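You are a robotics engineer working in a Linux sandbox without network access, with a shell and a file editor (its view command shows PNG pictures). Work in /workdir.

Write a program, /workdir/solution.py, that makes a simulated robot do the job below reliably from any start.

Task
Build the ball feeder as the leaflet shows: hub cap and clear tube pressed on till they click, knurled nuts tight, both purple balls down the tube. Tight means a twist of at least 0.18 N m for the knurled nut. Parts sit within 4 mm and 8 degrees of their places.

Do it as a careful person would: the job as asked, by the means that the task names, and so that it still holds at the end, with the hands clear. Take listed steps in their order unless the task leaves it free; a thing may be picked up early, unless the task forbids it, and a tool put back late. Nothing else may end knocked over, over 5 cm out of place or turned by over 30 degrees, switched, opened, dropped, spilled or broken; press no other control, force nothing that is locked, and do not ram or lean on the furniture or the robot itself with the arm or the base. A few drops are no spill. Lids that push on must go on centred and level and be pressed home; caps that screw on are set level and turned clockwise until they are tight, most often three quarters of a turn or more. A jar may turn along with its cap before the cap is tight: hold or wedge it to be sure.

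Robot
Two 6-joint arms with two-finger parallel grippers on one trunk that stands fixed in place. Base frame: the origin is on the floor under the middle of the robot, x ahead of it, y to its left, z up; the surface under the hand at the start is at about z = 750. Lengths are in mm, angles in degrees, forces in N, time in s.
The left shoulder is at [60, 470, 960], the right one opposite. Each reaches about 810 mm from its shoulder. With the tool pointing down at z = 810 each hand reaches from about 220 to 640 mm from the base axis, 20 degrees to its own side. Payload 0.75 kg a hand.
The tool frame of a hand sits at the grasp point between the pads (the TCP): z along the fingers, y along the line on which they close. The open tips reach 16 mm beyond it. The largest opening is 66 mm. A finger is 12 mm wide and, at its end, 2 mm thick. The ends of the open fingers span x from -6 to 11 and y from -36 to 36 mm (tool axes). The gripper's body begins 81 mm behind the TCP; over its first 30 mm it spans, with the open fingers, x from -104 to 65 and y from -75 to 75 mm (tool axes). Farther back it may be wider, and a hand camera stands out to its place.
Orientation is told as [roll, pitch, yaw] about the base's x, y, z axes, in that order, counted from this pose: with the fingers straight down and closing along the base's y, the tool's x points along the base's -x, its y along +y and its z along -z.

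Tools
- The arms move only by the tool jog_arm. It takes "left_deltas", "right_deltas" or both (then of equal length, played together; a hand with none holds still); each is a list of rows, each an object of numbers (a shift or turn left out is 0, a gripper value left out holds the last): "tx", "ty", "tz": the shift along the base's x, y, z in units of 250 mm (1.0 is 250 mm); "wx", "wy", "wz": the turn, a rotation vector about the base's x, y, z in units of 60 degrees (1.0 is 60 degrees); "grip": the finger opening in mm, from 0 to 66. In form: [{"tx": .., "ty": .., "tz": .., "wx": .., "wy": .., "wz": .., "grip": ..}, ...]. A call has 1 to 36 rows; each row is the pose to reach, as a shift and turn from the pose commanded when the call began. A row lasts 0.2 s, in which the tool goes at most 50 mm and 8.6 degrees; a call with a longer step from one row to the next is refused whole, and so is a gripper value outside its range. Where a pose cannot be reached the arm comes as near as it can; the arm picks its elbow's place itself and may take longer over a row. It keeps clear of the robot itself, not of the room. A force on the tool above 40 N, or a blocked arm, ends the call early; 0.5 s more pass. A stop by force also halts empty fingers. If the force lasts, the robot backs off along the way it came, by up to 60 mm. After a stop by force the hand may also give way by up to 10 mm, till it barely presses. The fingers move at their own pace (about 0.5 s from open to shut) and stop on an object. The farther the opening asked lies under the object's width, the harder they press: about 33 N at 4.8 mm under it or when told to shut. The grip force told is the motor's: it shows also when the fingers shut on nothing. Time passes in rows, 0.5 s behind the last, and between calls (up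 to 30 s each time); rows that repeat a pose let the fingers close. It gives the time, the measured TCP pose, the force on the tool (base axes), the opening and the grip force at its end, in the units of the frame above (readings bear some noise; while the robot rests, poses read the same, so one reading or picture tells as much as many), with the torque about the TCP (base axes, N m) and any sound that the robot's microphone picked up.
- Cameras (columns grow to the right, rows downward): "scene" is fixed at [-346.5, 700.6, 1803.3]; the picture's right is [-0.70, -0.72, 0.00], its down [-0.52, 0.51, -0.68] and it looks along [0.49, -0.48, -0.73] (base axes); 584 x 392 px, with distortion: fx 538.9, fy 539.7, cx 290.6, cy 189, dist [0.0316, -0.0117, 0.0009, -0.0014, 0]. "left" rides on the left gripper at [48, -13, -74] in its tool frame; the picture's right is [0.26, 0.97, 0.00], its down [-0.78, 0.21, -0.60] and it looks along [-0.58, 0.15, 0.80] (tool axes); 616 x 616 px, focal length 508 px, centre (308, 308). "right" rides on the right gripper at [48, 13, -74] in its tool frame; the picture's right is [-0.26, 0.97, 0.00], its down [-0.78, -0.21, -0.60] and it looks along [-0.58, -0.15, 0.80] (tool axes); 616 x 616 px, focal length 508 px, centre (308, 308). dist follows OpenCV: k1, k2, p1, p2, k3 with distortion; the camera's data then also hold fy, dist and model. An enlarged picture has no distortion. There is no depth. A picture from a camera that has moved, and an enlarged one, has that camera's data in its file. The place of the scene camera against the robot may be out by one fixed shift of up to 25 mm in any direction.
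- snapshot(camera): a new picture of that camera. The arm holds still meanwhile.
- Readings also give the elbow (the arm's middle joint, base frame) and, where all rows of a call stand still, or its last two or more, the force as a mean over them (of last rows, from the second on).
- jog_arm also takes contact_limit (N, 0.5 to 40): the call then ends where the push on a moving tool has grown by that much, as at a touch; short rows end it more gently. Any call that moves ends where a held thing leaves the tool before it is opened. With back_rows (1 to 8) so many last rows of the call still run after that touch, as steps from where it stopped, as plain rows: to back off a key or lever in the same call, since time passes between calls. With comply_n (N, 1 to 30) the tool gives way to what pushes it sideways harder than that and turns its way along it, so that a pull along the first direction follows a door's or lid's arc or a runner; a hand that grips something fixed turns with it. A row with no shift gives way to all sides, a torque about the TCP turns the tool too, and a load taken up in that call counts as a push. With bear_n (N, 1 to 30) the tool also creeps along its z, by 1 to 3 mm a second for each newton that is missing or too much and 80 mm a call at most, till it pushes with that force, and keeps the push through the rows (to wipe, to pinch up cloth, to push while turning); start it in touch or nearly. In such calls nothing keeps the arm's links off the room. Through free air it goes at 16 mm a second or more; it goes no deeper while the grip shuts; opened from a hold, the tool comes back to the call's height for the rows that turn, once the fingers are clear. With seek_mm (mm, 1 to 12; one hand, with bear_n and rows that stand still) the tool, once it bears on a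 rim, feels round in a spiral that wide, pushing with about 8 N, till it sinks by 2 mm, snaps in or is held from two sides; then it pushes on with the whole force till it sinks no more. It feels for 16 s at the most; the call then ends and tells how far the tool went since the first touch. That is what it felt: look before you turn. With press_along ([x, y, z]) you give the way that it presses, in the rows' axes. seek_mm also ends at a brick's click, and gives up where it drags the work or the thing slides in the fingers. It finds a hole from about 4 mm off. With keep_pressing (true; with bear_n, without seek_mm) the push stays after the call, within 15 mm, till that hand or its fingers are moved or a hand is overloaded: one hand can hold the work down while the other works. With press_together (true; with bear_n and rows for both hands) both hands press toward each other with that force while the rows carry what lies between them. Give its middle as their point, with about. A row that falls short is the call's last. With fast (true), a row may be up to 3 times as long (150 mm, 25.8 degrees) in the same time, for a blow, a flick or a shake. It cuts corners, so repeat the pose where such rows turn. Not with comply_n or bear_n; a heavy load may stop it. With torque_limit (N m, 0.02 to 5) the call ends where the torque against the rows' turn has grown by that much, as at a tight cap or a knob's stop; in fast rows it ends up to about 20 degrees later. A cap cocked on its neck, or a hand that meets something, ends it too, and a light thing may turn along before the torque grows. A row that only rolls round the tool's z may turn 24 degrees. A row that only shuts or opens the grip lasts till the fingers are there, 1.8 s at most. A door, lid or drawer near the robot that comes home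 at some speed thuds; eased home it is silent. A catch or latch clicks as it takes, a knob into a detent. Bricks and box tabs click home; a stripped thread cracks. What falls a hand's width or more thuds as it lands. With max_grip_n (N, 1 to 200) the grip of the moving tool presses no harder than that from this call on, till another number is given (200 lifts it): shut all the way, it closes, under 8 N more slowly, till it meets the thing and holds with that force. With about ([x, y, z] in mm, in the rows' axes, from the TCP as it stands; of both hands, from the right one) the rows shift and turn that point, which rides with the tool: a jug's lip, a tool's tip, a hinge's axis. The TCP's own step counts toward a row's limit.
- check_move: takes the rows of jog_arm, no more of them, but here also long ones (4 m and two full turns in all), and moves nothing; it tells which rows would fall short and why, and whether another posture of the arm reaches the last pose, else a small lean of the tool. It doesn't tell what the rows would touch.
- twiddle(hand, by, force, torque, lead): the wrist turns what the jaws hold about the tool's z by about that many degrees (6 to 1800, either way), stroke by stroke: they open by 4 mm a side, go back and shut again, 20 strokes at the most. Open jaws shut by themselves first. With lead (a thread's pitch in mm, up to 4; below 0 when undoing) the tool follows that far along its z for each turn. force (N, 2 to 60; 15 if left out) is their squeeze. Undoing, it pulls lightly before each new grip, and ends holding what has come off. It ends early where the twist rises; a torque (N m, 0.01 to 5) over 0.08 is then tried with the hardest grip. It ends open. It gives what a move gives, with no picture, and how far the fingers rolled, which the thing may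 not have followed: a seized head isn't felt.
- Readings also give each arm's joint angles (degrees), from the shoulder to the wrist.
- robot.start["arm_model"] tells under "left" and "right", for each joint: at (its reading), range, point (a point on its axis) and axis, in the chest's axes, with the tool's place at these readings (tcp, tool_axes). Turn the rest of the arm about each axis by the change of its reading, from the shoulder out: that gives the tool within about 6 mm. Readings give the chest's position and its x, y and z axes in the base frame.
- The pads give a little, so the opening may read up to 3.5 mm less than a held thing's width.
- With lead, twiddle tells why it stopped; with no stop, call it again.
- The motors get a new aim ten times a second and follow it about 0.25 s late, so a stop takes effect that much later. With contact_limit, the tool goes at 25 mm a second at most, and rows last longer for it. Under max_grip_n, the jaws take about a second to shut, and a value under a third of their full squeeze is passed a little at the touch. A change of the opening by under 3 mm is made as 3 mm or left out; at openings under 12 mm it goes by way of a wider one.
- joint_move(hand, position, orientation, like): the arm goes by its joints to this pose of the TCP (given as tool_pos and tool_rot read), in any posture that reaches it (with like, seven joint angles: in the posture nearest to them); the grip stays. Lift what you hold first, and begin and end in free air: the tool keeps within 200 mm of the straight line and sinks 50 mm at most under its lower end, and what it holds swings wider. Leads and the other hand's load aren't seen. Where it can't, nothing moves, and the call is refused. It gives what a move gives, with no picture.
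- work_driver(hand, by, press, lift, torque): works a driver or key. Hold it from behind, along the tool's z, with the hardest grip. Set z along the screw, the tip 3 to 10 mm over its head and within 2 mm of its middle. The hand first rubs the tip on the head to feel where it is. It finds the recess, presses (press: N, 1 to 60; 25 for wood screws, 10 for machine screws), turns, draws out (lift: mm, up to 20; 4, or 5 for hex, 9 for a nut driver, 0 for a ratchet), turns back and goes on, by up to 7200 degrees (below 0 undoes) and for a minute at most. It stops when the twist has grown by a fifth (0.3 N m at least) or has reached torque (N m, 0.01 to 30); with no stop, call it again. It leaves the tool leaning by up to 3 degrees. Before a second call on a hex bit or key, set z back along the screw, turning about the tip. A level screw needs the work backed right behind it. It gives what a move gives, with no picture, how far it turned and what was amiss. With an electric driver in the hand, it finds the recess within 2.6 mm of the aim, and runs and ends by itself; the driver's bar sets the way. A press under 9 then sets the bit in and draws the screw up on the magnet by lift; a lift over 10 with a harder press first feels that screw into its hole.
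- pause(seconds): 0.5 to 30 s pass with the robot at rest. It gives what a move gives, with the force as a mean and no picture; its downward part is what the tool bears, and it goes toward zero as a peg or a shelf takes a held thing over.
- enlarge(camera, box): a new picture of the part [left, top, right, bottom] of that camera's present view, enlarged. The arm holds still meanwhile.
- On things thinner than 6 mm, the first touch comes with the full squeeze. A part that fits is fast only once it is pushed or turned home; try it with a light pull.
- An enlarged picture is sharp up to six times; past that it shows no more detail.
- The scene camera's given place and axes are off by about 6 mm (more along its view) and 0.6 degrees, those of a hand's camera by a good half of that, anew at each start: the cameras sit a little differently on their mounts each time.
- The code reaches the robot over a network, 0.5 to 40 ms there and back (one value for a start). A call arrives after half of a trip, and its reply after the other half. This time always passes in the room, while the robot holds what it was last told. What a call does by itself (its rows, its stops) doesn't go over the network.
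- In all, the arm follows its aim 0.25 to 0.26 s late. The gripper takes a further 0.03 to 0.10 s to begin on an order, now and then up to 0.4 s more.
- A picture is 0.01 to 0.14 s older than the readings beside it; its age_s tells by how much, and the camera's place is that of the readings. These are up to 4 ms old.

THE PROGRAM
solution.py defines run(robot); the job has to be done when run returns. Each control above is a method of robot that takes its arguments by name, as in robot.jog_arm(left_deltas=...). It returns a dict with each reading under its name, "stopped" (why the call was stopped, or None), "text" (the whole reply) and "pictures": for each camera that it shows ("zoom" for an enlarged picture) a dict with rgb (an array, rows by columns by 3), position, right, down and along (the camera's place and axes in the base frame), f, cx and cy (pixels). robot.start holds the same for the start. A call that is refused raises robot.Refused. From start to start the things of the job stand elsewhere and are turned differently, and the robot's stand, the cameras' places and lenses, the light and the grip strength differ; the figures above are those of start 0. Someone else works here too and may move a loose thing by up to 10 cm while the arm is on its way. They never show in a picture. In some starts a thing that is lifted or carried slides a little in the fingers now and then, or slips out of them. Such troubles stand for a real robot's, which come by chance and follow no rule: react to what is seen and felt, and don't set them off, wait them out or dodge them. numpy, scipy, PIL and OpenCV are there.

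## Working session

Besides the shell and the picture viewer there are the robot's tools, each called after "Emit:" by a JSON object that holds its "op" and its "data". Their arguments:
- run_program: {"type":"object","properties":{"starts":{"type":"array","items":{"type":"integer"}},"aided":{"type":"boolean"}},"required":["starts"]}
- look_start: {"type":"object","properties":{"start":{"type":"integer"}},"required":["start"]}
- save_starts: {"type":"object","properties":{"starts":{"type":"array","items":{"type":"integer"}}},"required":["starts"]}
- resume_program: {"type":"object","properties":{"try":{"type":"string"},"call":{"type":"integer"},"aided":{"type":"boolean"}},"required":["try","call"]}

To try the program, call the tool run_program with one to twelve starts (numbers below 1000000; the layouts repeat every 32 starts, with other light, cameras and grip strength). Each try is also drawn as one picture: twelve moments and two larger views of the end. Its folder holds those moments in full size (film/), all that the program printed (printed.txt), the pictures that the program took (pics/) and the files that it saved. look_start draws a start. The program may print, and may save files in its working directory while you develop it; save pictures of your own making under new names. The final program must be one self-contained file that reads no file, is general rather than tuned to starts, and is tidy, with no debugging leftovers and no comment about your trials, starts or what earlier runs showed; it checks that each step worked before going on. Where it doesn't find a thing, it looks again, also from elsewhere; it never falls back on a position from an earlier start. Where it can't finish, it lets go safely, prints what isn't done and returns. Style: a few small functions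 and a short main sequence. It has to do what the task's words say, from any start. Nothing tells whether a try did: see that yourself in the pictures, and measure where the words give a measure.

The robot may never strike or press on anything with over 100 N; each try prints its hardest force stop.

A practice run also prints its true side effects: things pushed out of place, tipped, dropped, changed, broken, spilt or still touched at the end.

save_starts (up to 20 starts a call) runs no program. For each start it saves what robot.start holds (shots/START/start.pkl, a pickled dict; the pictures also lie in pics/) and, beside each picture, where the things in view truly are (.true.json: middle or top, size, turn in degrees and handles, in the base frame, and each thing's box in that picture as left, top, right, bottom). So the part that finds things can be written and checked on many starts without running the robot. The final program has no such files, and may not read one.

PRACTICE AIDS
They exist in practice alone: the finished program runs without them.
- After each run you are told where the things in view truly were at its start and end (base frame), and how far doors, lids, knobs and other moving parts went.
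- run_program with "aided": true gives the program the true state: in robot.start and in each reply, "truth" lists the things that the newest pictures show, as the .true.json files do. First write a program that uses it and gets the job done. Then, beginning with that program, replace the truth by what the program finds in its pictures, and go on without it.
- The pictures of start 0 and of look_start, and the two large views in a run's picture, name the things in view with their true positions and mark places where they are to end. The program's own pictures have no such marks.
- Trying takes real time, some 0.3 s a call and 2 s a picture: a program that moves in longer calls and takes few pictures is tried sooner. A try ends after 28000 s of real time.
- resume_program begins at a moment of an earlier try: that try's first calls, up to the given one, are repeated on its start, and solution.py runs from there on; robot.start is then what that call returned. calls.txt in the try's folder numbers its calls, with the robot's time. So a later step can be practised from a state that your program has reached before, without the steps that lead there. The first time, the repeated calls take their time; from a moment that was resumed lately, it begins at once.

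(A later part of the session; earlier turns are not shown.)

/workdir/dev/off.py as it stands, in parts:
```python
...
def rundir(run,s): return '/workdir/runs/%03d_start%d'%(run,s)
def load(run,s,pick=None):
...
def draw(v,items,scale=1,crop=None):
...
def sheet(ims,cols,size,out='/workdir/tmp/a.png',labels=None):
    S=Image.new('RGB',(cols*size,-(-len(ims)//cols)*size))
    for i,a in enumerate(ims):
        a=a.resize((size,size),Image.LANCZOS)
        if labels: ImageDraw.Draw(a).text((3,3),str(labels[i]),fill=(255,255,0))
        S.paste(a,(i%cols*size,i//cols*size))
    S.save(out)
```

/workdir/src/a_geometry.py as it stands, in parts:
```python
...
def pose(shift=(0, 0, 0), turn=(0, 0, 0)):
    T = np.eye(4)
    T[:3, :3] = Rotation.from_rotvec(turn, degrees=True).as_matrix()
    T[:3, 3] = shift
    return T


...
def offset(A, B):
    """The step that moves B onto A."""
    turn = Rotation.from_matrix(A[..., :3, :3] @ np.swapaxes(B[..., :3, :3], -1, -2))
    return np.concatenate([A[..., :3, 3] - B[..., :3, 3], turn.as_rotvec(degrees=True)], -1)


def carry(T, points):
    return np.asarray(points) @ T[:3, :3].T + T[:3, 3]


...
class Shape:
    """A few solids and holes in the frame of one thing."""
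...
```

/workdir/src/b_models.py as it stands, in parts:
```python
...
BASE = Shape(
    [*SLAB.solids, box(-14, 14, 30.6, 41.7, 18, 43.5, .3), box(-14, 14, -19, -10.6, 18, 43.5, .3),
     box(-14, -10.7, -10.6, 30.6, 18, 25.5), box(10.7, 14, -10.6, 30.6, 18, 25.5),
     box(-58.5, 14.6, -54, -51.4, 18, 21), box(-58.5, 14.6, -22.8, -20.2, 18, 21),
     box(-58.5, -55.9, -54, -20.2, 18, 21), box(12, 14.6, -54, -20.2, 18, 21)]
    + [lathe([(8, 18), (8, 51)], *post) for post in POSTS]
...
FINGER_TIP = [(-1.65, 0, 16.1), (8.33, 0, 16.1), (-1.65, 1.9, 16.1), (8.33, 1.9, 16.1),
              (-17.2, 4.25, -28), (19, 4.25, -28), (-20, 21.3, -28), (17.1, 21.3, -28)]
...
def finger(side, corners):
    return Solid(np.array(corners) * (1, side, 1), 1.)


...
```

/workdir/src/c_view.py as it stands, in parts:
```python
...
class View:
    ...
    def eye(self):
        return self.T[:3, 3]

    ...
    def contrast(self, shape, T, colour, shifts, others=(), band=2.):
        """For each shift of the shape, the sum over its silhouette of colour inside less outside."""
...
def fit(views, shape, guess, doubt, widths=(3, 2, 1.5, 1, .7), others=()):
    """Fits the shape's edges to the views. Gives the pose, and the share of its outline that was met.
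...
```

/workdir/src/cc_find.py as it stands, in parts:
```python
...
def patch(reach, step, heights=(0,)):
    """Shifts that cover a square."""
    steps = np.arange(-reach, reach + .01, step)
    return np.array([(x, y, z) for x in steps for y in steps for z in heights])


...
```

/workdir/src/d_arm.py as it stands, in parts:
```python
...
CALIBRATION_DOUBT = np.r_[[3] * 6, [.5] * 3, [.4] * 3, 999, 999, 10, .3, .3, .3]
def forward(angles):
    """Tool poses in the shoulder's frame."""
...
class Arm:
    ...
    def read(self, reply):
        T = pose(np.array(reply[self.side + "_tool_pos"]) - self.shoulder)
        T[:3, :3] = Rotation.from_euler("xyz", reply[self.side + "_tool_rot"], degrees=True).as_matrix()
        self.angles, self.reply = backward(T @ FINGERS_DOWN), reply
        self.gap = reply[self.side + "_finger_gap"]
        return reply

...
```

View /workdir/tmp/a.png

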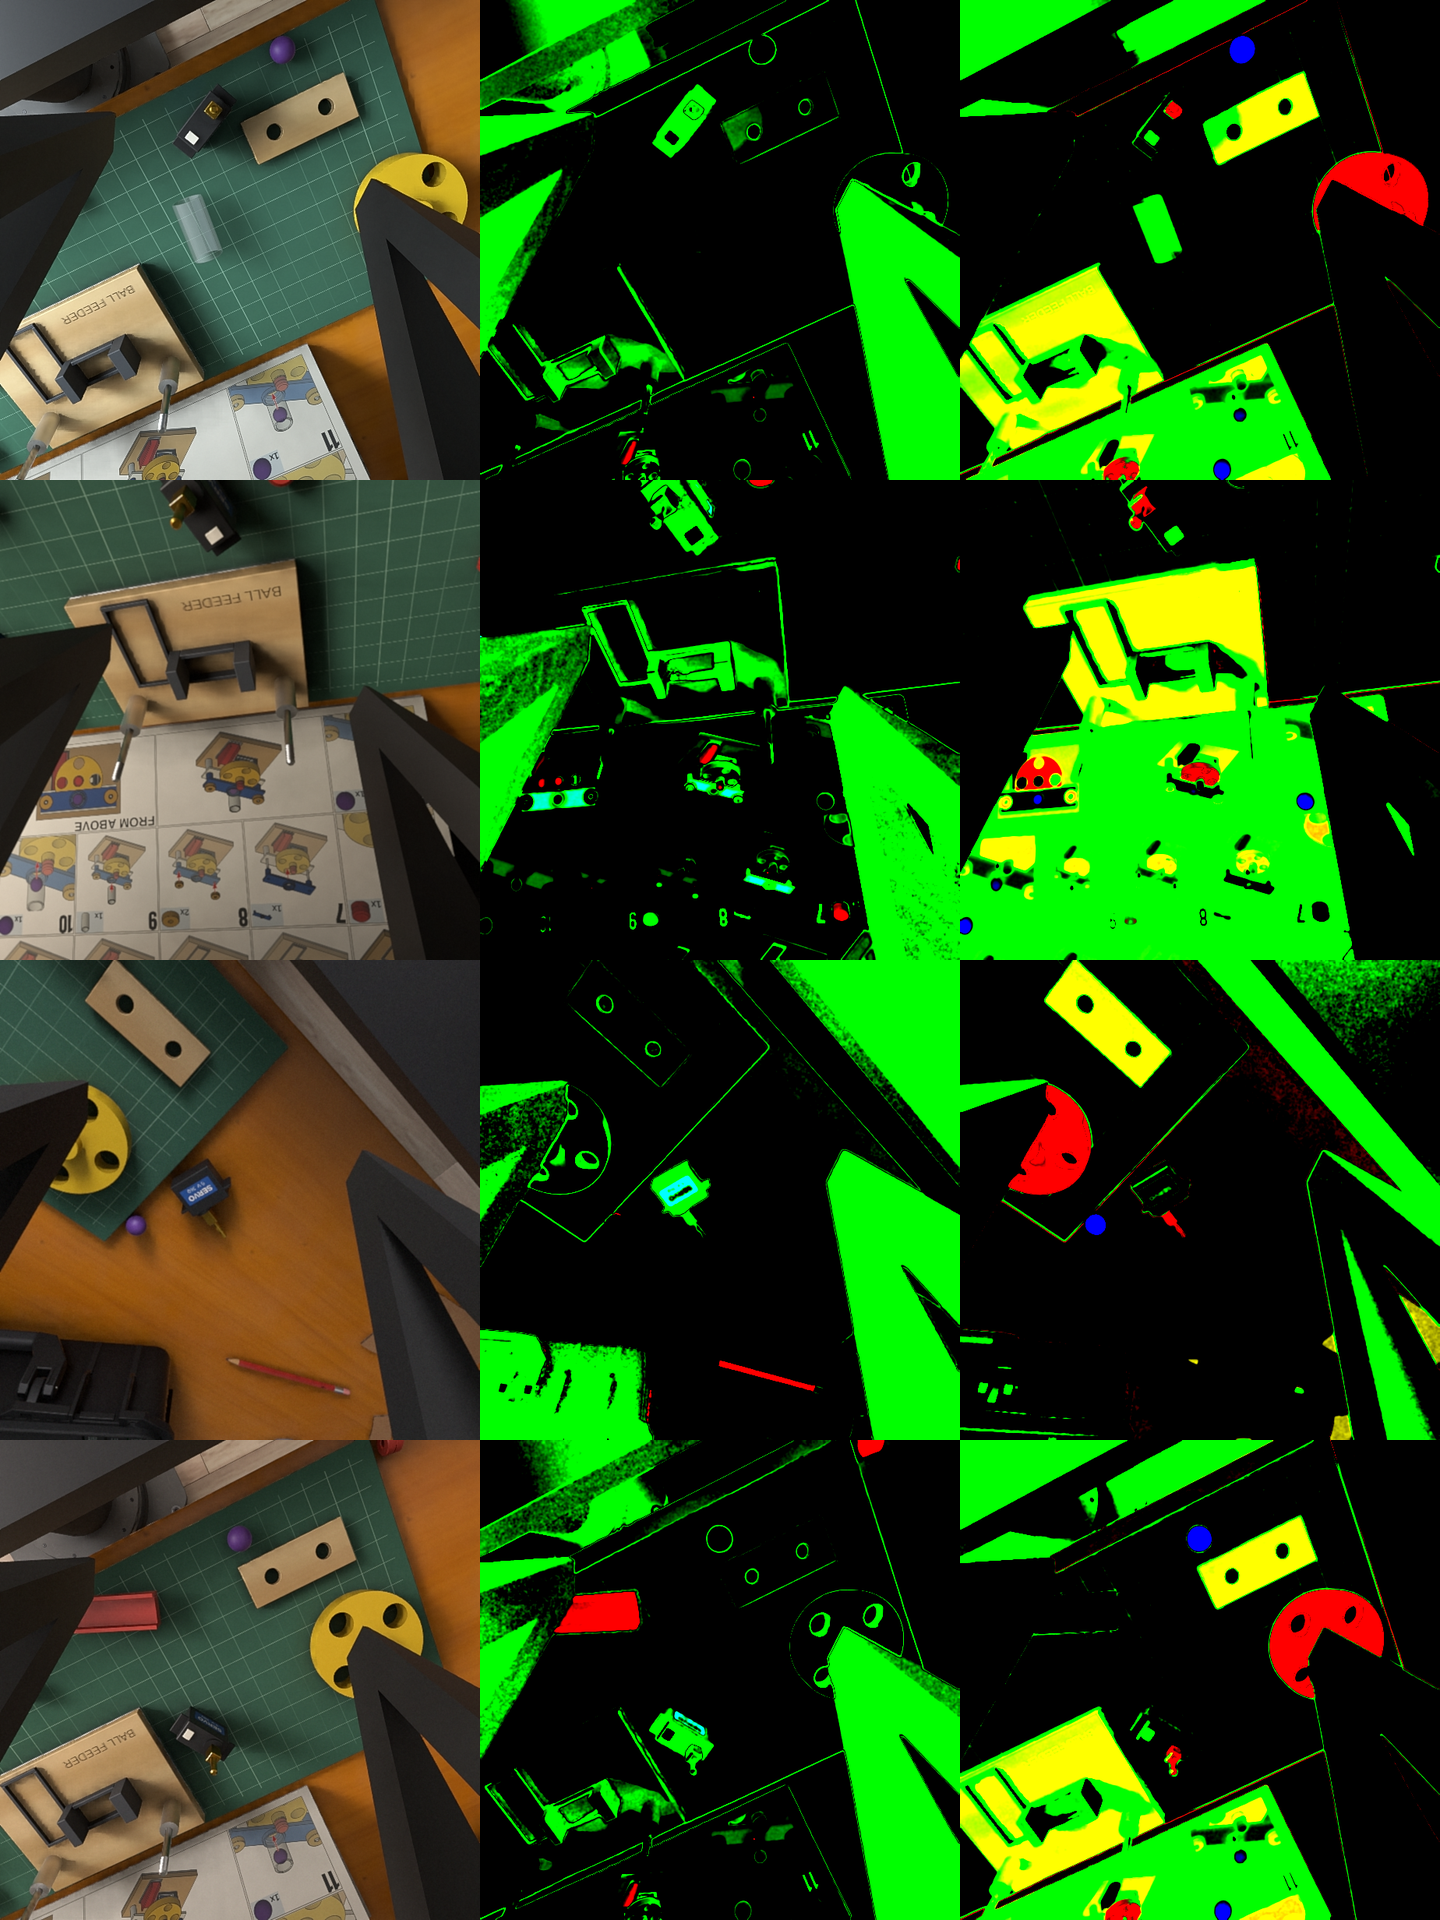

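```bash
cd /workdir; export OMP_NUM_THREADS=1; cat > dev/t7.py <<'E'
exec(open('/workdir/dev/off.py').read())
for s in (0,1,2,4,6,7,9,10,11,12,14,15):
    rec=pickle.load(open(rundir(10,s)+'/rec.pkl','rb'))
    for side in ('left','right'):
        cal,fixes,mount,exp=rec[side]; A=np.array([f[0] for f in fixes]); P=np.array([f[1] for f in fixes]); W=np.array([f[2] for f in fixes])
        seq=[c[3][side+'_joint angles'] for c in rec['calls'] if c[1]=='jog_arm' and side+'_deltas' in c[2]]
        VA=[v['angles'] for v in rec['views'] if v['side']==side]
        D=[]
        for a in A:
            k=np.argmin([norm(a-x) for x in VA]); D.append(np.sign(VA[k]-VA[k-1]) if k else np.zeros(6))
        D=np.array(D); D[:,1]=0
        def cam(x,b): return pose(x[12:15],x[15:18])@forward(A+x[:6]+D*b)@pose(x[6:9],x[9:12])@mount
        out=[]
        for use in (0,1):
            def f(x): return np.r_[(W@offset(cam(x,x[18:]*use),P)[...,None]).ravel(),(x[:18]-exp)/CALIBRATION_DOUBT,x[18:]/.3]
            r=least_squares(f,np.r_[cal,np.zeros(6)]); out.append((2*r.cost,r.x[18:]))
        print(s,side[0],len(A),'chi2 %.0f -> %.0f'%(out[0][0],out[1][0]),out[1][1])
E
python3 dev/t7.py; for s in 1 2 4 7 9 10 11 12 14 15; do echo == $s; grep -E "seen|bear|base" runs/010_start$s/log.txt | grep -v jog_arm | cut -c13-110; done
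```

```text
0 l 10 chi2 32 -> 28 [ 0.01  0.   -0.03 -0.   -0.06  0.  ]
0 r 8 chi2 111 -> 98 [-0.    0.    0.04  0.03  0.05 -0.  ]
1 l 8 chi2 114 -> 96 [-0.01  0.   -0.01  0.02  0.03 -0.02]
1 r 10 chi2 30 -> 29 [ 0.    0.   -0.01  0.01 -0.02  0.01]
2 l 10 chi2 122 -> 110 [-0.   -0.    0.    0.01  0.05 -0.02]
2 r 8 chi2 18 -> 16 [-0.   -0.   -0.02 -0.01 -0.02 -0.01]
4 l 10 chi2 139 -> 135 [-0.   -0.   -0.02  0.01 -0.01 -0.02]
4 r 8 chi2 17 -> 14 [ 0.01 -0.   -0.   -0.   -0.02 -0.  ]
6 l 9 chi2 100 -> 97 [ 0.01  0.   -0.    0.    0.02  0.01]
6 r 8 chi2 66 -> 63 [-0.01 -0.    0.02 -0.    0.02 -0.01]
7 l 8 chi2 97 -> 81 [-0.01 -0.    0.02 -0.06 -0.   -0.01]
7 r 10 chi2 30 -> 29 [ 0.    0.   -0.01  0.   -0.01 -0.01]
9 l 10 chi2 190 -> 174 [-0.    0.   -0.02  0.01 -0.01 -0.06]
9 r 8 chi2 365 -> 321 [ 0.01  0.   -0.02 -0.06 -0.08  0.  ]
10 l 8 chi2 26 -> 21 [-0.    0.   -0.02 -0.01  0.01 -0.02]
10 r 10 chi2 90 -> 80 [ 0.01  0.   -0.01  0.01  0.01 -0.04]
11 l 10 chi2 79 -> 72 [-0.   -0.   -0.03 -0.   -0.01  0.01]
11 r 8 chi2 88 -> 68 [-0.02 -0.   -0.    0.03  0.06 -0.01]
12 l 10 chi2 307 -> 294 [ 0.01  0.   -0.01  0.02  0.01 -0.03]
12 r 8 chi2 14 -> 11 [ 0.01  0.    0.01 -0.01 -0.01  0.  ]
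14 l 10 chi2 213 -> 196 [ 0.01 -0.   -0.03  0.02 -0.01 -0.04]
14 r 8 chi2 51 -> 44 [ 0.    0.   -0.   -0.01 -0.04  0.01]
15 l 8 chi2 28 -> 20 [-0.01 -0.    0.01 -0.02  0.   -0.03]
15 r 10 chi2 57 -> 50 [ 0.01  0.   -0.01  0.01 -0.02 -0.03]
== 1
free tool seen - model [ 0.06 -0.36 -0.12  0.09  0.02  0.1 ]
bear 4 [ 4.19  0.86  3.12  0.01 -1.07  0.13] F [-2.46  0.96  6.  ] a [49.68 35.32 97.78  2.25 17.2
pressed tool seen - model [-0.33 -0.18 -0.05  0.04  0.02  0.1 ]
bear 12 [ 5.7   0.83  2.95  0.01 -1.57  0.25] F [-5.74  0.86 12.1 ] a [49.65 35.47 97.77  2.53 16.
pressed tool seen - model [-0.22 -0.14  0.35  0.05  0.04  0.13]
bear 25 [13.09  0.9   2.97  0.12 -3.46  0.28] F [-13.4    0.28  28.2 ] a [49.6  36.17 97.27  2.99 
pressed tool seen - model [-0.7   0.15  0.04  0.09 -0.03  0.1 ]
bear, no keep [13.1   1.01  3.07  0.12 -3.37  0.27] F [-6.14  0.4  18.8 ] a [49.62 36.17 97.19  2.
base [ 1.47  1.54  0.13  0.02  0.01 -0.93]
== 2
free tool seen - model [-0.62  0.26  0.44  0.03 -0.17 -0.1 ]
bear 4 [ 2.6  -1.16 -1.12 -0.31 -0.84 -0.17] F [-2.13  0.06  7.8 ] a [-46.62  28.23 111.67  -5.96 
pressed tool seen - model [-0.67  0.    0.56  0.07 -0.22 -0.08]
bear 12 [ 4.05 -1.54 -0.96 -0.33 -1.34 -0.3 ] F [-5.43 -0.43 15.  ] a [-46.63  28.33 111.69  -6.69
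pressed tool seen - model [-0.87  0.23  0.78  0.12 -0.23 -0.07]
bear 25 [10.23 -1.53 -1.4  -0.36 -3.25 -0.29] F [-12.02   1.43  26.7 ] a [-46.62  28.98 111.56  -8
pressed tool seen - model [-1.15  0.61  0.67  0.09 -0.19 -0.08]
bear, no keep [10.42 -1.43 -1.38 -0.21 -2.94 -0.19] F [-7.2  -0.43 22.1 ] a [-46.7   29.03 111.3  
base [ 2.02  0.01 -0.18 -0.07  0.07 -0.81]
== 4
free tool seen - model [ 0.12  0.54 -0.02 -0.16 -0.08 -0.22]
bear 4 [ 1.47  0.42 -0.59  0.06 -0.57 -0.07] F [-2.52 -0.79  9.3 ] a [-47.48  29.43 109.53   2.03 
pressed tool seen - model [-0.33  0.4   0.27 -0.18 -0.   -0.13]
bear 12 [ 2.67  0.19 -0.56  0.04 -0.97 -0.06] F [-4.67 -0.01 13.6 ] a [-47.51  29.53 109.53   2.02
pressed tool seen - model [-0.57  0.62  0.14 -0.18  0.01 -0.12]
bear 25 [ 7.28  0.67 -0.76  0.14 -2.48 -0.1 ] F [-14.15   0.1   27.7 ] a [-47.47  29.96 109.51   2
pressed tool seen - model [-0.51  0.22  0.01 -0.18 -0.05 -0.1 ]
bear, no keep [ 7.28  0.62 -0.67  0.13 -2.38 -0.01] F [-7.96 -1.18 21.7 ] a [-47.5   29.96 109.44 
base [ 2.39 -0.87 -0.02  0.02 -0.08 -0.71]
== 7
free tool seen - model [-0.08 -0.55  0.14  0.03  0.05  0.04]
bear 4 [ 0.74 -0.38  2.99 -0.06 -0.38 -0.05] F [ 0.3  -1.03  5.2 ] a [ 51.06  25.76 116.58   3.1  
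pressed tool seen - model [-0.27 -0.08  0.37  0.01  0.04  0.02]
bear 12 [ 2.42 -0.29  2.78 -0.   -0.98  0.02] F [-4.5  -0.09 14.2 ] a [ 51.03  25.94 116.61   4.02
pressed tool seen - model [-0.26 -0.32  0.05  0.03  0.04  0.01]
bear 25 [ 7.01 -0.29  2.79  0.01 -2.28  0.02] F [-13.15   0.26  27.  ] a [ 51.03  26.39 116.45   4
pressed tool seen - model [-0.63 -0.    0.09  0.03  0.03  0.03]
bear, no keep [ 7.09 -0.25  2.89  0.01 -2.18  0.02] F [-5.28 -1.21 17.7 ] a [ 51.03  26.39 116.36 
base [ 1.96  1.86  0.1  -0.09 -0.03 -1.29]
== 9
free tool seen - model [ 0.15  0.81 -0.04 -0.09 -0.2  -0.21]
bear 4 [ 1.12  0.05 -1.1   0.09 -0.31 -0.22] F [-0.3   0.11  4.9 ] a [-51.92  25.66 117.27   0.57 
pressed tool seen - model [ 0.19  0.64  0.09 -0.08 -0.19 -0.28]
bear 12 [ 3.11  0.1  -1.26  0.09 -0.91 -0.2 ] F [-5.61  0.48 13.8 ] a [-51.91  25.87 117.23   0.5 
pressed tool seen - model [-0.52  0.82  0.41 -0.05 -0.14 -0.1 ]
bear 25 [ 8.04  0.5  -1.18  0.11 -2.41 -0.16] F [-11.87  -0.19  27.4 ] a [-51.87  26.34 117.13  -0
pressed tool seen - model [-0.37  0.48  0.34 -0.13 -0.17 -0.28]
bear, no keep [ 8.04  0.47 -1.08  0.1  -2.21 -0.17] F [-7.32  1.06 21.1 ] a [-51.87  26.34 116.99 
base [ 1.82 -0.42  0.28  0.05 -0.06 -0.66]
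== 10
free tool seen - model [-0.28 -0.4   0.1   0.13 -0.01  0.07]
bear 4 [ 0.01 -1.4  -0.24 -0.22 -0.52 -0.5 ] F [-0.65  0.63  5.7 ] a [45.31 45.51 77.44 -5.19 27.4
pressed tool seen - model [-0.32 -0.23  0.21  0.11 -0.04  0.06]
bear 12 [ 2.83 -1.36 -0.19 -0.18 -1.01 -0.53] F [-8.9  -0.71 14.3 ] a [45.3  45.83 76.99 -5.16 27.
pressed tool seen - model [-0.51 -0.21  0.01  0.11 -0.06  0.08]
bear 25 [11.14 -1.47 -0.18 -0.22 -3.12 -0.57] F [-14.97  -1.23  27.2 ] a [45.32 46.63 76.27 -5.41 
pressed tool seen - model [-0.54  0.14  0.17  0.06 -0.03  0.09]
bear, no keep [11.07 -1.36 -0.09 -0.23 -3.02 -0.56] F [-2.9  -0.26 16.2 ] a [45.33 46.63 76.19 -5.
base [ 1.51  1.2  -0.16 -0.02 -0.15 -1.03]
== 11
free tool seen - model [-0.47  0.13  0.22 -0.    0.01  0.01]
bear 4 [ 1.27  0.6   3.66 -0.03  0.03  0.17] F [-1.59 -0.34  2.7 ] a [-54.43  30.41 107.14  -0.21 
pressed tool seen - model [-0.29 -0.14 -0.09 -0.02 -0.04 -0.03]
bear 12 [ 3.3   0.74  3.4   0.05 -0.47  0.02] F [-6.52  0.84 11.7 ] a [-54.41  30.64 107.01  -0.3 
pressed tool seen - model [-0.44 -0.33  0.04 -0.01 -0.03  0.  ]
bear 25 [ 9.87  0.78  3.35 -0.   -2.27  0.12] F [-13.79   0.12  27.5 ] a [-54.41  31.25 106.71  -0
pressed tool seen - model [-1.1  -0.07  0.12 -0.08 -0.03 -0.01]
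bear, no keep [10.02  0.8   3.43  0.   -2.07  0.12] F [-7.37  0.34 19.  ] a [-54.41  31.28 106.52 
base [ 2.56 -2.14 -0.17 -0.38 -0.77  0.12]
== 12
free tool seen - model [ 0.35  0.37 -0.16 -0.08 -0.14 -0.24]
bear 4 [ 2.83  0.24 -0.89  0.04 -0.97 -0.18] F [-4.14 -0.92  9.6 ] a [-56.64  35.64  97.16  -2.71 
pressed tool seen - model [ 0.15  0.35 -0.19 -0.05 -0.16 -0.23]
bear 12 [ 3.73  0.35 -0.47  0.03 -1.17 -0.19] F [-6.57 -0.09 13.7 ] a [-56.62  35.68  97.08  -2.79
pressed tool seen - model [ 0.16  0.37 -0.17 -0.07 -0.15 -0.22]
bear 25 [ 9.97  0.5  -0.91 -0.01 -2.96 -0.29] F [-14.1   -1.11  27.5 ] a [-56.56  36.28  96.83  -3
pressed tool seen - model [-0.59  0.14  0.36 -0.09 -0.08 -0.01]
bear, no keep [ 9.98  0.52 -0.82 -0.   -2.86 -0.28] F [-4.1  -0.12 16.8 ] a [-56.56  36.29  96.75 
base [ 0.32  0.16  0.32 -0.   -0.03 -0.11]
== 14
free tool seen - model [-0.13  0.27  0.08 -0.04 -0.22 -0.21]
bear 4 [ 2.75 -0.53 -1.19 -0.26 -0.84 -0.18] F [-2.92 -0.54  8.  ] a [-56.19  30.71 107.31  -0.08 
pressed tool seen - model [-0.03  0.24 -0.03 -0.01 -0.24 -0.24]
bear 12 [ 4.14 -0.31 -0.79 -0.17 -1.24 -0.12] F [-7.59  0.61 12.8 ] a [-56.21  30.78 107.26   0.38
pressed tool seen - model [-0.19  0.25  0.12 -0.02 -0.23 -0.25]
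bear 25 [ 9.01 -0.1  -1.04 -0.16 -2.84 -0.04] F [-15.35  -0.61  27.1 ] a [-56.21  31.25 107.23  -0
pressed tool seen - model [-0.47  0.13  0.2  -0.04 -0.22 -0.27]
bear, no keep [ 9.07 -0.09 -1.04 -0.16 -2.64 -0.05] F [-7.45 -0.95 19.3 ] a [-56.2   31.28 107.07 
base [ 0.71  0.3   0.1   0.02  0.04 -0.27]
== 15
free tool seen - model [ 0.03  0.19 -0.22  0.14 -0.03  0.16]
bear 4 [0.96 1.37 3.34 0.01 0.05 0.25] F [-2.04 -0.29  5.  ] a [ 53.36  25.98 116.42  -2.43   6.15
pressed tool seen - model [ 0.11  0.17 -0.09  0.11 -0.04  0.13]
bear 12 [ 3.72  1.28  3.38 -0.06 -0.75  0.27] F [-4.88 -0.68 11.2 ] a [ 53.37  26.23 116.34  -3.01
pressed tool seen - model [-0.19  0.41 -0.11  0.09 -0.04  0.11]
bear 25 [11.16  0.09  3.13 -0.13 -2.76  0.04] F [-10.26  -0.36  28.1 ] a [ 53.28  27.01 116.    -5
pressed tool seen - model [-0.8   1.26  0.02  0.08 -0.04  0.15]
bear, no keep [11.13  1.    3.05 -0.12 -2.56  0.15] F [-2.84 -0.89 17.4 ] a [ 53.39  27.03 115.87 
base [ 1.82  1.59  0.4   0.   -0.09 -1.4 ]
```

```bash
cd /workdir; export OMP_NUM_THREADS=1; for s in 0 1 2 4 6 7 9 10 11 12 14 15; do echo $s $(grep -E "mount" runs/010_start$s/log.txt | cut -c13-110) $(grep -E "bear 12" runs/010_start$s/log.txt | cut -c20-40)  $(grep -E "bear 12" runs/010_start$s/log.txt | sed 's/.* a //' | cut -c1-8); done; cat dev/bund.py; cat runs/010_start2/pics/003_left.json; python3 - <<'E'
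import pickle
for s in (0,2,4,7):
    r=pickle.load(open('/workdir/runs/010_start%d/rec.pkl'%s,'rb')); print([(v['side'],v['gap']) for v in r['views'][-6:]], r['left'][0][6:9], r['right'][0][6:9])
E
```

```text
0 left views 3 fixes 3 mount [-1.7 -0.03 -2.33] right views 3 fixes 3 mount [-0.58 -0.55 -1.04] [ 2.02 1.53 2.46 [-51.81
1 left views 4 fixes 3 mount [ 3.15 -1.01 -6.91] right views 3 fixes 3 mount [-0.96 -1. -0.39] [ 5.7 0.83 2.95 [49.65 3
2 left views 3 fixes 3 mount [-2.64 1.79 1.69] right views 3 fixes 3 mount [-2.37 0.32 5.4 ] [ 4.05 -1.54 -0.96 - [-46.63
4 left views 3 fixes 3 mount [-1.18 -0.73 -0.24] right views 3 fixes 3 mount [-1.43 -0.29 6.52] [ 2.67 0.19 -0.56 [-47.51
6 left views 3 fixes 2 mount [-0.12 -1.08 -2.12] right views 3 fixes 3 mount [ 1.55 1.89 -2.3 ] [ 3.37 -0.18 4.35 [-44.35
7 left views 4 fixes 3 mount [-0.12 1.01 2.7 ] right views 3 fixes 3 mount [ 3.28 -0.16 -5.3 ] [ 2.42 -0.29 2.78 - [ 51.03
9 left views 3 fixes 3 mount [-0.28 0.44 -3.49] right views 3 fixes 3 mount [-1.61 0.86 7.2 ] [ 3.11 0.1 -1.26 [-51.91
10 left views 4 fixes 3 mount [ 0.45 -2.46 -0.13] right views 3 fixes 3 mount [ 0.2 -0.8 -3.71] [ 2.83 -1.36 -0.19 - [45.3 4
11 left views 3 fixes 3 mount [-0.38 -0.99 -3.38] right views 3 fixes 3 mount [ 2.6 0.72 -5.83] [ 3.3 0.74 3.4 [-54.41
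12 left views 3 fixes 3 mount [ 1.79 0.56 -4.48] right views 3 fixes 3 mount [-3.43 0.61 4.1 ] [ 3.73 0.35 -0.47 [-56.62
14 left views 3 fixes 3 mount [ 1.21 0.45 -5.07] right views 3 fixes 3 mount [-3.49 0.15 4.68] [ 4.14 -0.31 -0.79 - [-56.21
15 left views 4 fixes 3 mount [ 3.56 1.17 -3.46] right views 3 fixes 3 mount [-2.43 1.21 -2.25] [ 3.72 1.28 3.38 - [ 53.37
import sys,pickle,time; sys.path.insert(0,'dev')
from grid import *
import scipy.sparse as sp, scipy.sparse.linalg as spl
np.set_printoptions(precision=2,suppress=True,linewidth=200)
L=pickle.load(open('runs/004_start0/log.pkl','rb'))
V=[];
for i in range(0,len(L),2):
    v=View(L[i]['pic']); r=locate(v); p=r['p'].copy()
    want=np.array([-4,2]) if L[i]['side']=='left' else np.array([-3,-3])
    p[:2]-=np.round((p[:2]-v.p[:2]-want)/20)*20
    obs=[]
    for w in (v,View(L[i+1]['pic'])):
        w.R,w.p=r['R'],p; uv,n=ridges(w); P=w.plane(uv); Q=w.plane(uv+np.c_[-n[:,1],n[:,0]]); d=np.abs(Q-P)[:,:2]; ax=np.argmin(d,1)
        X=P[np.arange(len(P)),ax]; ok=(d.min(1)<.25*d.max(1))&(np.abs((X+10)%20-10)<1.5)&(P[:,0]>210)&(P[:,0]<470)&(np.abs(P[:,1]-60)<345)
        idx=np.where(ax==0,np.round((X-200)/20),20+np.round((X+300)/20)).astype(int)
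        obs.append((w.rays(uv[ok]),ax[ok],idx[ok],np.full(ok.sum(),w.f)))
    V.append([r['R'],p]+[np.concatenate(o) for o in zip(*obs)])
line=np.r_[200+20*np.arange(20),-300+20*np.arange(40)].astype(float); nom=line.copy()
for it in range(12):
    n=len(V)*6; H=np.zeros((n+60,n+60)); b=np.zeros(n+60); es=[]; cnt=np.zeros(60)
    for k,(R,p,D,ax,idx,f) in enumerate(V):
        i=np.arange(len(D)); d=D@R.T; t=(Z-p[2])/d[:,2]; e=p[ax]+t*d[i,ax]-line[idx]
        g=np.eye(3)[ax]; g[:,2]=-d[i,ax]/d[:,2]; pix=f/(t*np.linalg.norm(g,axis=1))
        J=np.zeros((len(D),66)); J[:,:6]=np.c_[g,np.cross(d*t[:,None],g)]; J[i,6+idx]=-1; J*=pix[:,None]; e=e*pix
        w=1/(1+(e/(1 if it<5 else .4))**2)**2; ii=np.r_[6*k+np.arange(6),n+np.arange(60)]
        H[np.ix_(ii,ii)]+=(J*w[:,None]).T@J; b[ii]+=(J*w[:,None]).T@e; es.append(np.median(np.abs(e))); np.add.at(cnt,idx,w)
    H[n:,n:]+=np.eye(60)*3; b[n:]+=3*(line-nom)
    x=-np.linalg.solve(H,b); line+=x[n:]
    for k,v in enumerate(V): v[1]=v[1]+x[6*k:6*k+3]; v[0]=Rot.from_rotvec(x[6*k+3:6*k+6]).as_matrix()@v[0]
print(np.array(es))
for a in (slice(0,20),slice(20,60)): print([(int(a),round(float(b),2)) for a,b,c in zip(nom[a],(line-nom)[a],cnt[a]) if c>100])
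pickle.dump([(v[0],v[1]) for v in V],open('tmp/poses4.pkl','wb'))
{"position": [252.5, 133.5, 1133.6], "right": [0.089, 0.9961, -0.0017], "down": [0.8022, -0.0707, 0.5928], "along": [0.5903, -0.0541, -0.8053], "f": 507.5, "cx": 308.0, "cy": 308.0, "age_s": 0.035}[('left', 0.0), ('left', 0.0), ('left', 0.0), ('left', 0.0), ('left', 0.0), ('left', 0.0)] [-1.83199102 -0.04536857 -2.35452559] [-2.35292781 -1.27076624 -0.70385199]
[('left', 0.0), ('left', 0.0), ('left', 0.0), ('left', 0.0), ('left', 0.0), ('left', 0.0)] [-3.04026657  0.81138489  2.03513916] [-2.41677575  0.15474866  5.36035437]
[('left', 0.0), ('left', 0.0), ('left', 0.0), ('left', 0.0), ('left', 0.0), ('left', 0.0)] [-4.01627234  0.15420537 -0.13680507] [-1.39374616 -0.45769718  6.49687138]
[('right', 0.0), ('right', 0.0), ('right', 0.0), ('right', 0.0), ('right', 0.0), ('right', 0.0)] [2.1126795  0.9603626  2.32093074] [ 3.17646968 -0.31999651 -5.38378841]
```

```bash
cd /workdir; export OMP_NUM_THREADS=1; cat > dev/t8.py <<'E'
exec(open('/workdir/dev/off.py').read())
ims=[];lab=[]
for s in (0,2,6,14):
    rec,V=load(10,s,lambda j,r:j in(4,18))
    for v in V:
        F=[(sh,v.T@T) for sh,T in v.fingers]; v.fingers=[]; v.rgb=(255*(v.rgb/255)**.5).astype(np.uint8)
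        if v.rec['gap']>30:
            for sh,T in F: ims.append(draw(v,F,4,(carry(T,(3,0,10)),60))); lab.append(s)
        else: ims.append(draw(v,F+[(BASE,np.eye(4),(0,255,0))],2,(carry(F[0][1],(3,0,16)),200))); ims.append(draw(v,F,4,(carry(F[0][1],(3,0,10)),60))); lab+=[s,s]
sheet(ims,4,440,labels=lab)
E
python3 dev/t8.py
```

```text
(no output)
```

View /workdir/tmp/a.png

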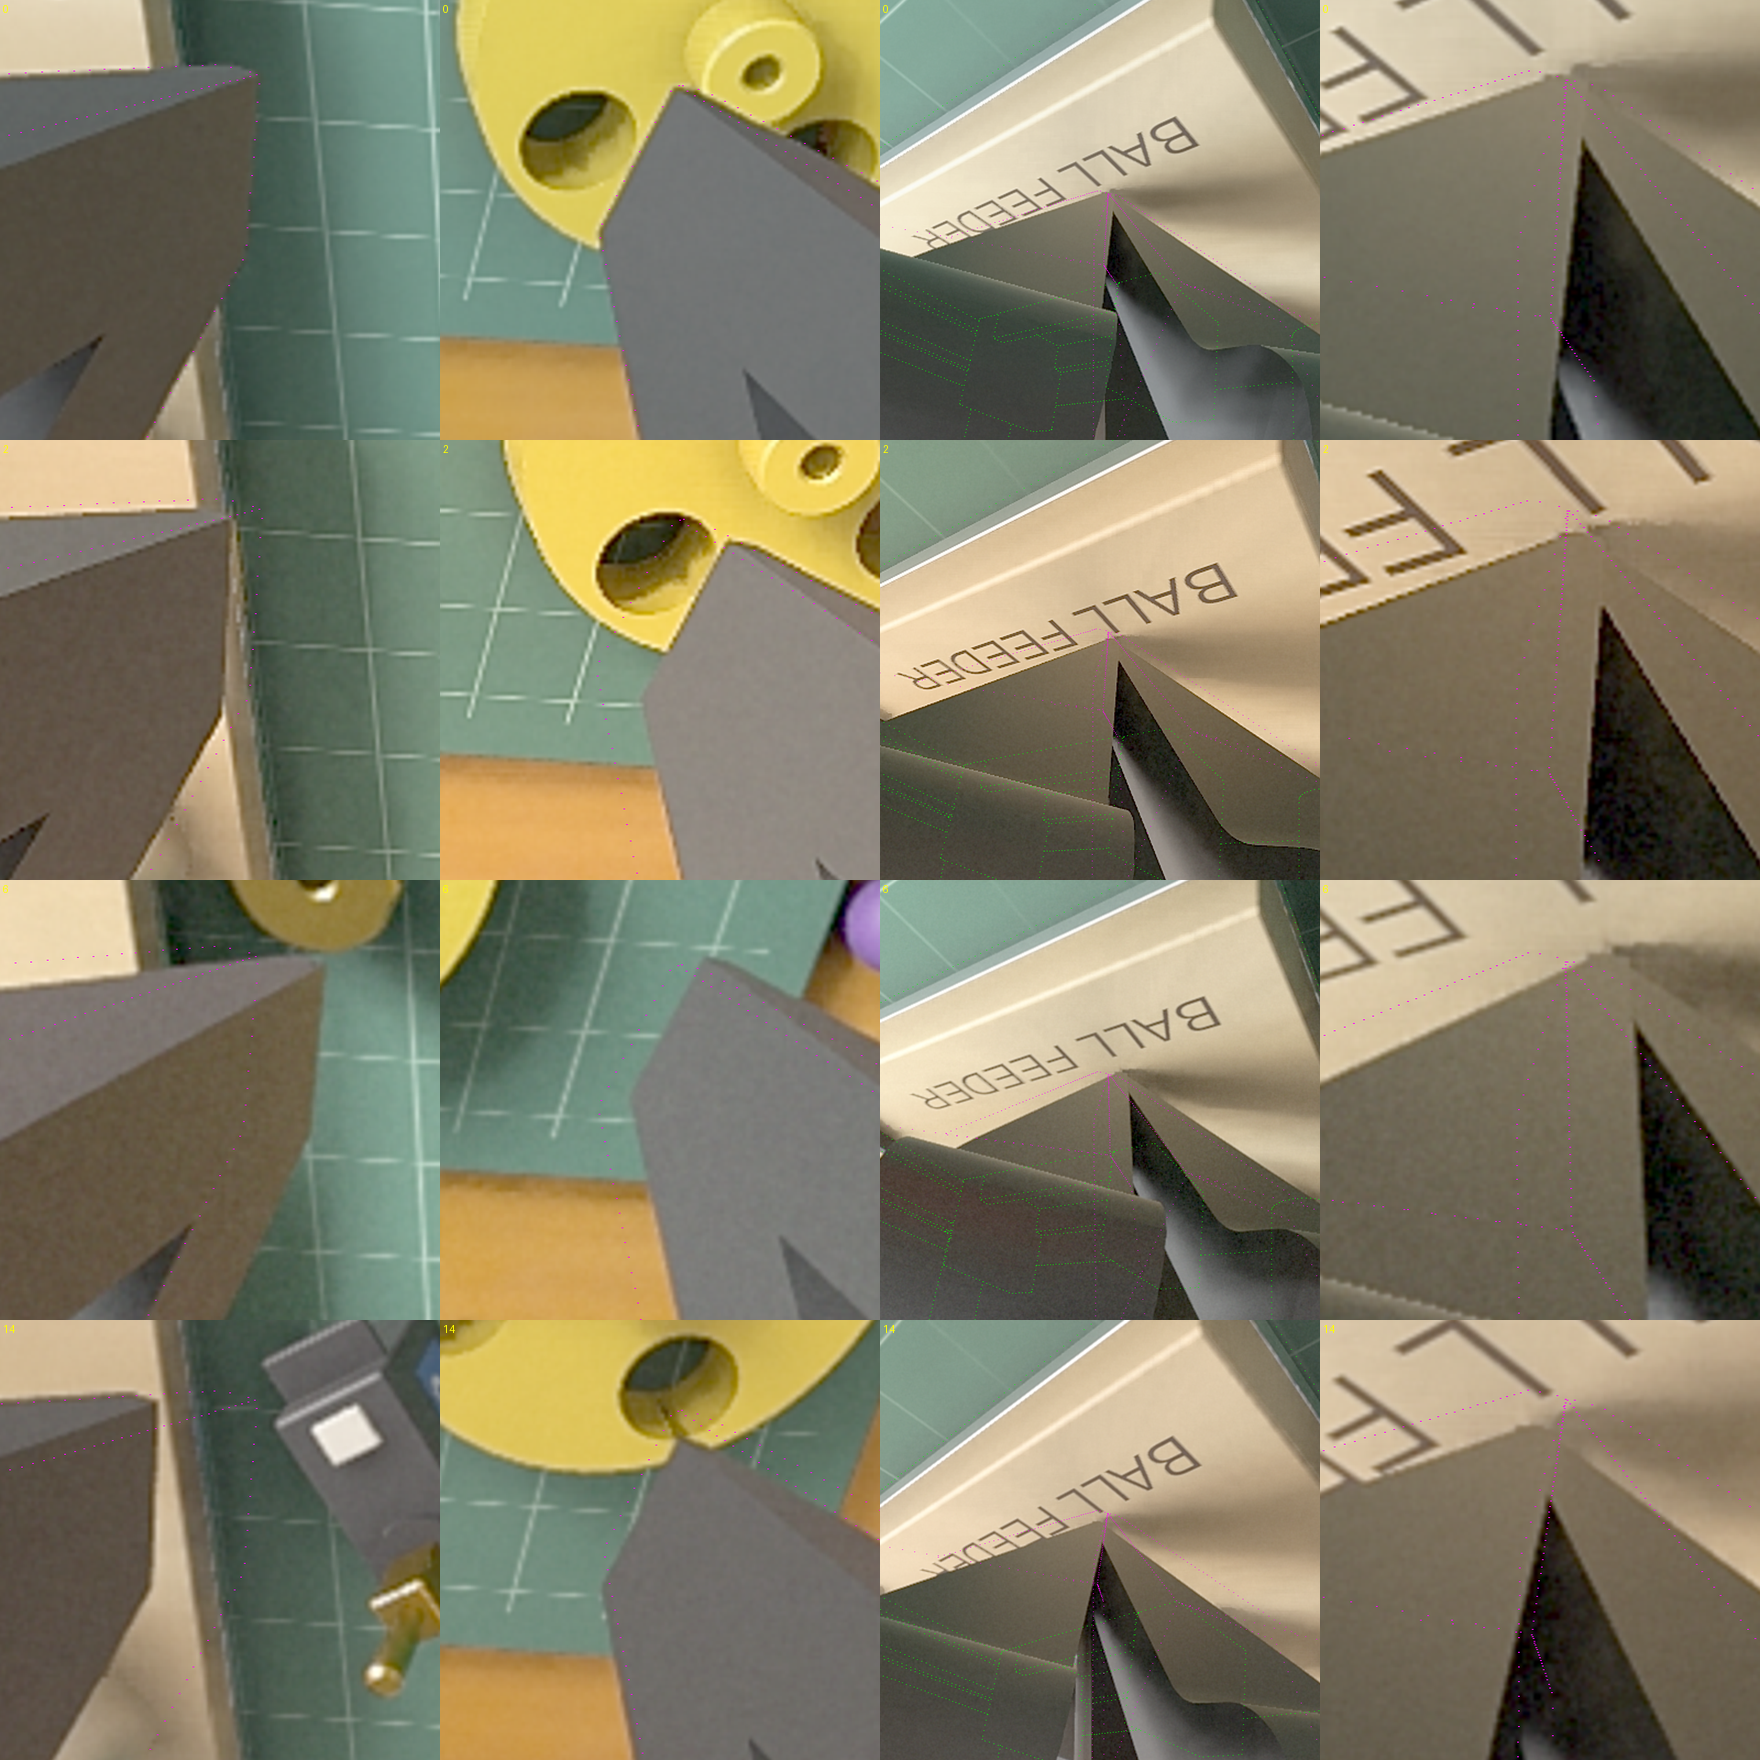

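```bash
cd /workdir; export OMP_NUM_THREADS=1
python3 - <<'E'
s=open('src/c_view.py').read()
s=s.replace('''    "haze":''','''    "grey": [(-.25, .4, -.55, .3, -9, .25)],
    "haze":''')
open('src/c_view.py','w').write(s)
E
cat > dev/t9.py <<'E'
exec(open('/workdir/dev/off.py').read())
ims=[];lab=[]; M={}
for s in (0,1,2,4,6,7,9,10,11,12,14,15):
  for side in ('left','right'):
    rec,V=load(10,s,lambda j,r:r['side']==side and r['gap']>60); mount=rec[side][2]; t0=time.time()
    for v in V: v.T,v.fingers=mount,[]
    tips = Shape([finger(side, np.add(FINGER_TIP, (0, V[0].rec['gap'] / 2, 0))) for side in (-1, 1)])
    keep = tips.edges[:, 2] > -15
    tips.edges, tips.is_hole = tips.edges[keep], tips.is_hole[keep]
    shifts=patch(5,.7,np.arange(-12,12.1,1.5))@mount[:3,:3].T
    sc=sum(v.contrast(tips,np.eye(4),'grey',shifts,band=1)[0] for v in V); n=V[0].contrast(tips,np.eye(4),'grey',shifts[:1])[1]*len(V)
    T0=pose(shifts[sc.argmax()]); T,met=fit(V,tips,T0,[2,2,2,.3,.3,.3],(1.2,.8,.6,.4,.4))
    print(s,side[0],len(V),'%.2f'%(sc.max()/n),'%.2f'%met,T0[:3,3],offset(T,np.eye(4)),'cam axes',T[:3,3]@mount[:3,:3],'%.1fs'%(time.time()-t0)); M[s,side]=T
    v=V[4]; v.rgb=(255*(v.rgb/255)**.5).astype(np.uint8)
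    if s in (1,2,6,14):
      for k in(-1,1): ims.append(draw(v,[(tips,T)],4,(carry(T,(3,33*k,10)),60))); lab.append(s)
sheet(ims,4,400,labels=lab); pickle.dump(M,open('tmp/mounts.pkl','wb'))
E
python3 dev/t9.py
```

```text
0 l 8 0.91 1.00 [1.86 0.12 1.31] [ 1.71  0.05  2.3  -0.09  0.11  0.07] cam axes [ 0.49 -2.69  0.87] 0.3s
0 r 8 0.86 1.00 [ 3.75  2.34 -4.34] [ 3.6   2.61 -3.73 -0.17  0.11 -0.11] cam axes [ 1.61 -1.11 -5.47] 0.3s
1 l 9 0.86 0.99 [-4.25  0.3  -1.24] [-4.56  0.48 -1.02  0.03 -0.23  0.08] cam axes [-0.71  4.25  1.88] 0.3s
1 r 8 0.87 0.99 [ 1.33  0.98 -0.73] [ 0.97  1.01  0.34 -0.08 -0.01 -0.18] cam axes [ 0.73 -1.16 -0.44] 0.3s
2 l 8 0.82 1.00 [ 4.88 -0.66 -7.58] [ 4.92 -0.48 -7.88 -0.08 -0.19 -0.1 ] cam axes [ 0.78  0.78 -9.24] 0.3s
2 r 8 0.85 1.00 [ 2.65 -0.12 -5.59] [ 2.38 -0.32 -5.39 -0.17 -0.18  0.44] cam axes [-0.92  1.43 -5.65] 0.3s
4 l 8 0.81 1.00 [ 4.96 -2.13 -3.51] [ 5.43 -1.88 -4.1  -0.11  0.39  0.31] cam axes [-0.44 -2.15 -6.71] 0.3s
4 r 8 0.88 0.99 [ 1.39  0.28 -6.43] [ 1.45  0.29 -6.51 -0.27  0.06  0.21] cam axes [-0.1   2.7  -6.11] 0.3s
6 l 8 0.92 1.00 [-0.21  5.02  4.51] [-0.45  5.14  4.83  0.03  0.36 -0.32] cam axes [ 4.86 -1.48  4.91] 0.3s
6 r 8 0.90 0.99 [-2.43 -1.47 -2.03] [-2.66 -1.18 -2.41  0.18 -0.03  0.16] cam axes [-0.45  3.74 -0.22] 0.3s
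7 l 9 0.89 0.99 [-3.48 -2.08  1.63] [-3.42 -2.08  0.21 -0.   -0.34  0.34] cam axes [-2.89  2.1   1.82] 0.3s
7 r 8 0.90 1.00 [-3.17  0.51  5.29] [-3.3   0.2   5.24 -0.42 -0.1   0.03] cam axes [ 1.03 -0.61  6.08] 0.3s
9 l 8 0.90 0.99 [ 2.8  -3.73 -4.76] [ 2.67 -3.52 -4.07  0.23 -0.12  0.19] cam axes [-2.73 -0.37 -5.34] 0.3s
9 r 8 0.92 1.00 [-2.87 -5.94  2.41] [-3.2  -5.55  2.17  0.08  0.41  0.07] cam axes [-4.54  2.32  4.44] 0.3s
10 l 9 0.90 0.99 [-1.58  2.49 -1.62] [-1.21  2.3  -2.5  -0.06 -0.04  0.56] cam axes [ 1.91  2.91 -0.95] 0.3s
10 r 8 0.88 0.99 [ 1.84  2.55 -1.93] [ 1.62  2.37 -0.37 -0.18 -0.26 -0.24] cam axes [ 1.88 -1.53 -1.59] 0.3s
11 l 8 0.92 1.00 [1.21 4.64 3.72] [ 1.25  4.93  4.19 -0.03  0.24 -0.08] cam axes [ 5.08 -2.45  3.39] 0.3s
11 r 8 0.87 0.99 [-3.66 -0.35 -0.82] [-3.89 -0.17 -0.9   0.01 -0.03 -0.46] cam axes [0.83 3.59 1.55] 0.3s
12 l 8 0.87 0.99 [ 1.35 -4.8  -5.6 ] [ 1.36 -4.42 -5.18  0.01 -0.11  0.17] cam axes [-3.93  1.12 -5.61] 0.3s
12 r 8 0.87 0.99 [ 3.42  0.08 -3.14] [ 3.45 -0.27 -2.76 -0.17 -0.14 -0.17] cam axes [-1.15 -0.97 -4.16] 0.3s
14 l 8 0.89 0.99 [ 0.88 -3.96 -2.35] [ 1.41 -3.77 -3.17  0.09 -0.1   0.21] cam axes [-3.28  0.02 -3.94] 0.3s
14 r 8 0.86 0.99 [ 4.91 -0.25 -0.26] [ 5.25 -0.28 -0.53  0.34  0.02 -0.43] cam axes [-1.63 -3.69 -3.41] 0.3s
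15 l 9 0.92 0.99 [-3.62 -1.32  3.26] [-3.67 -1.08  3.08 -0.08 -0.03  0.35] cam axes [-1.98  0.8   4.42] 0.3s
15 r 8 0.89 0.98 [ 2.82 -1.53  1.73] [ 2.43 -1.22  2.27 -0.01 -0.05  0.06] cam axes [-1.8  -2.99  0.61] 0.3s
```

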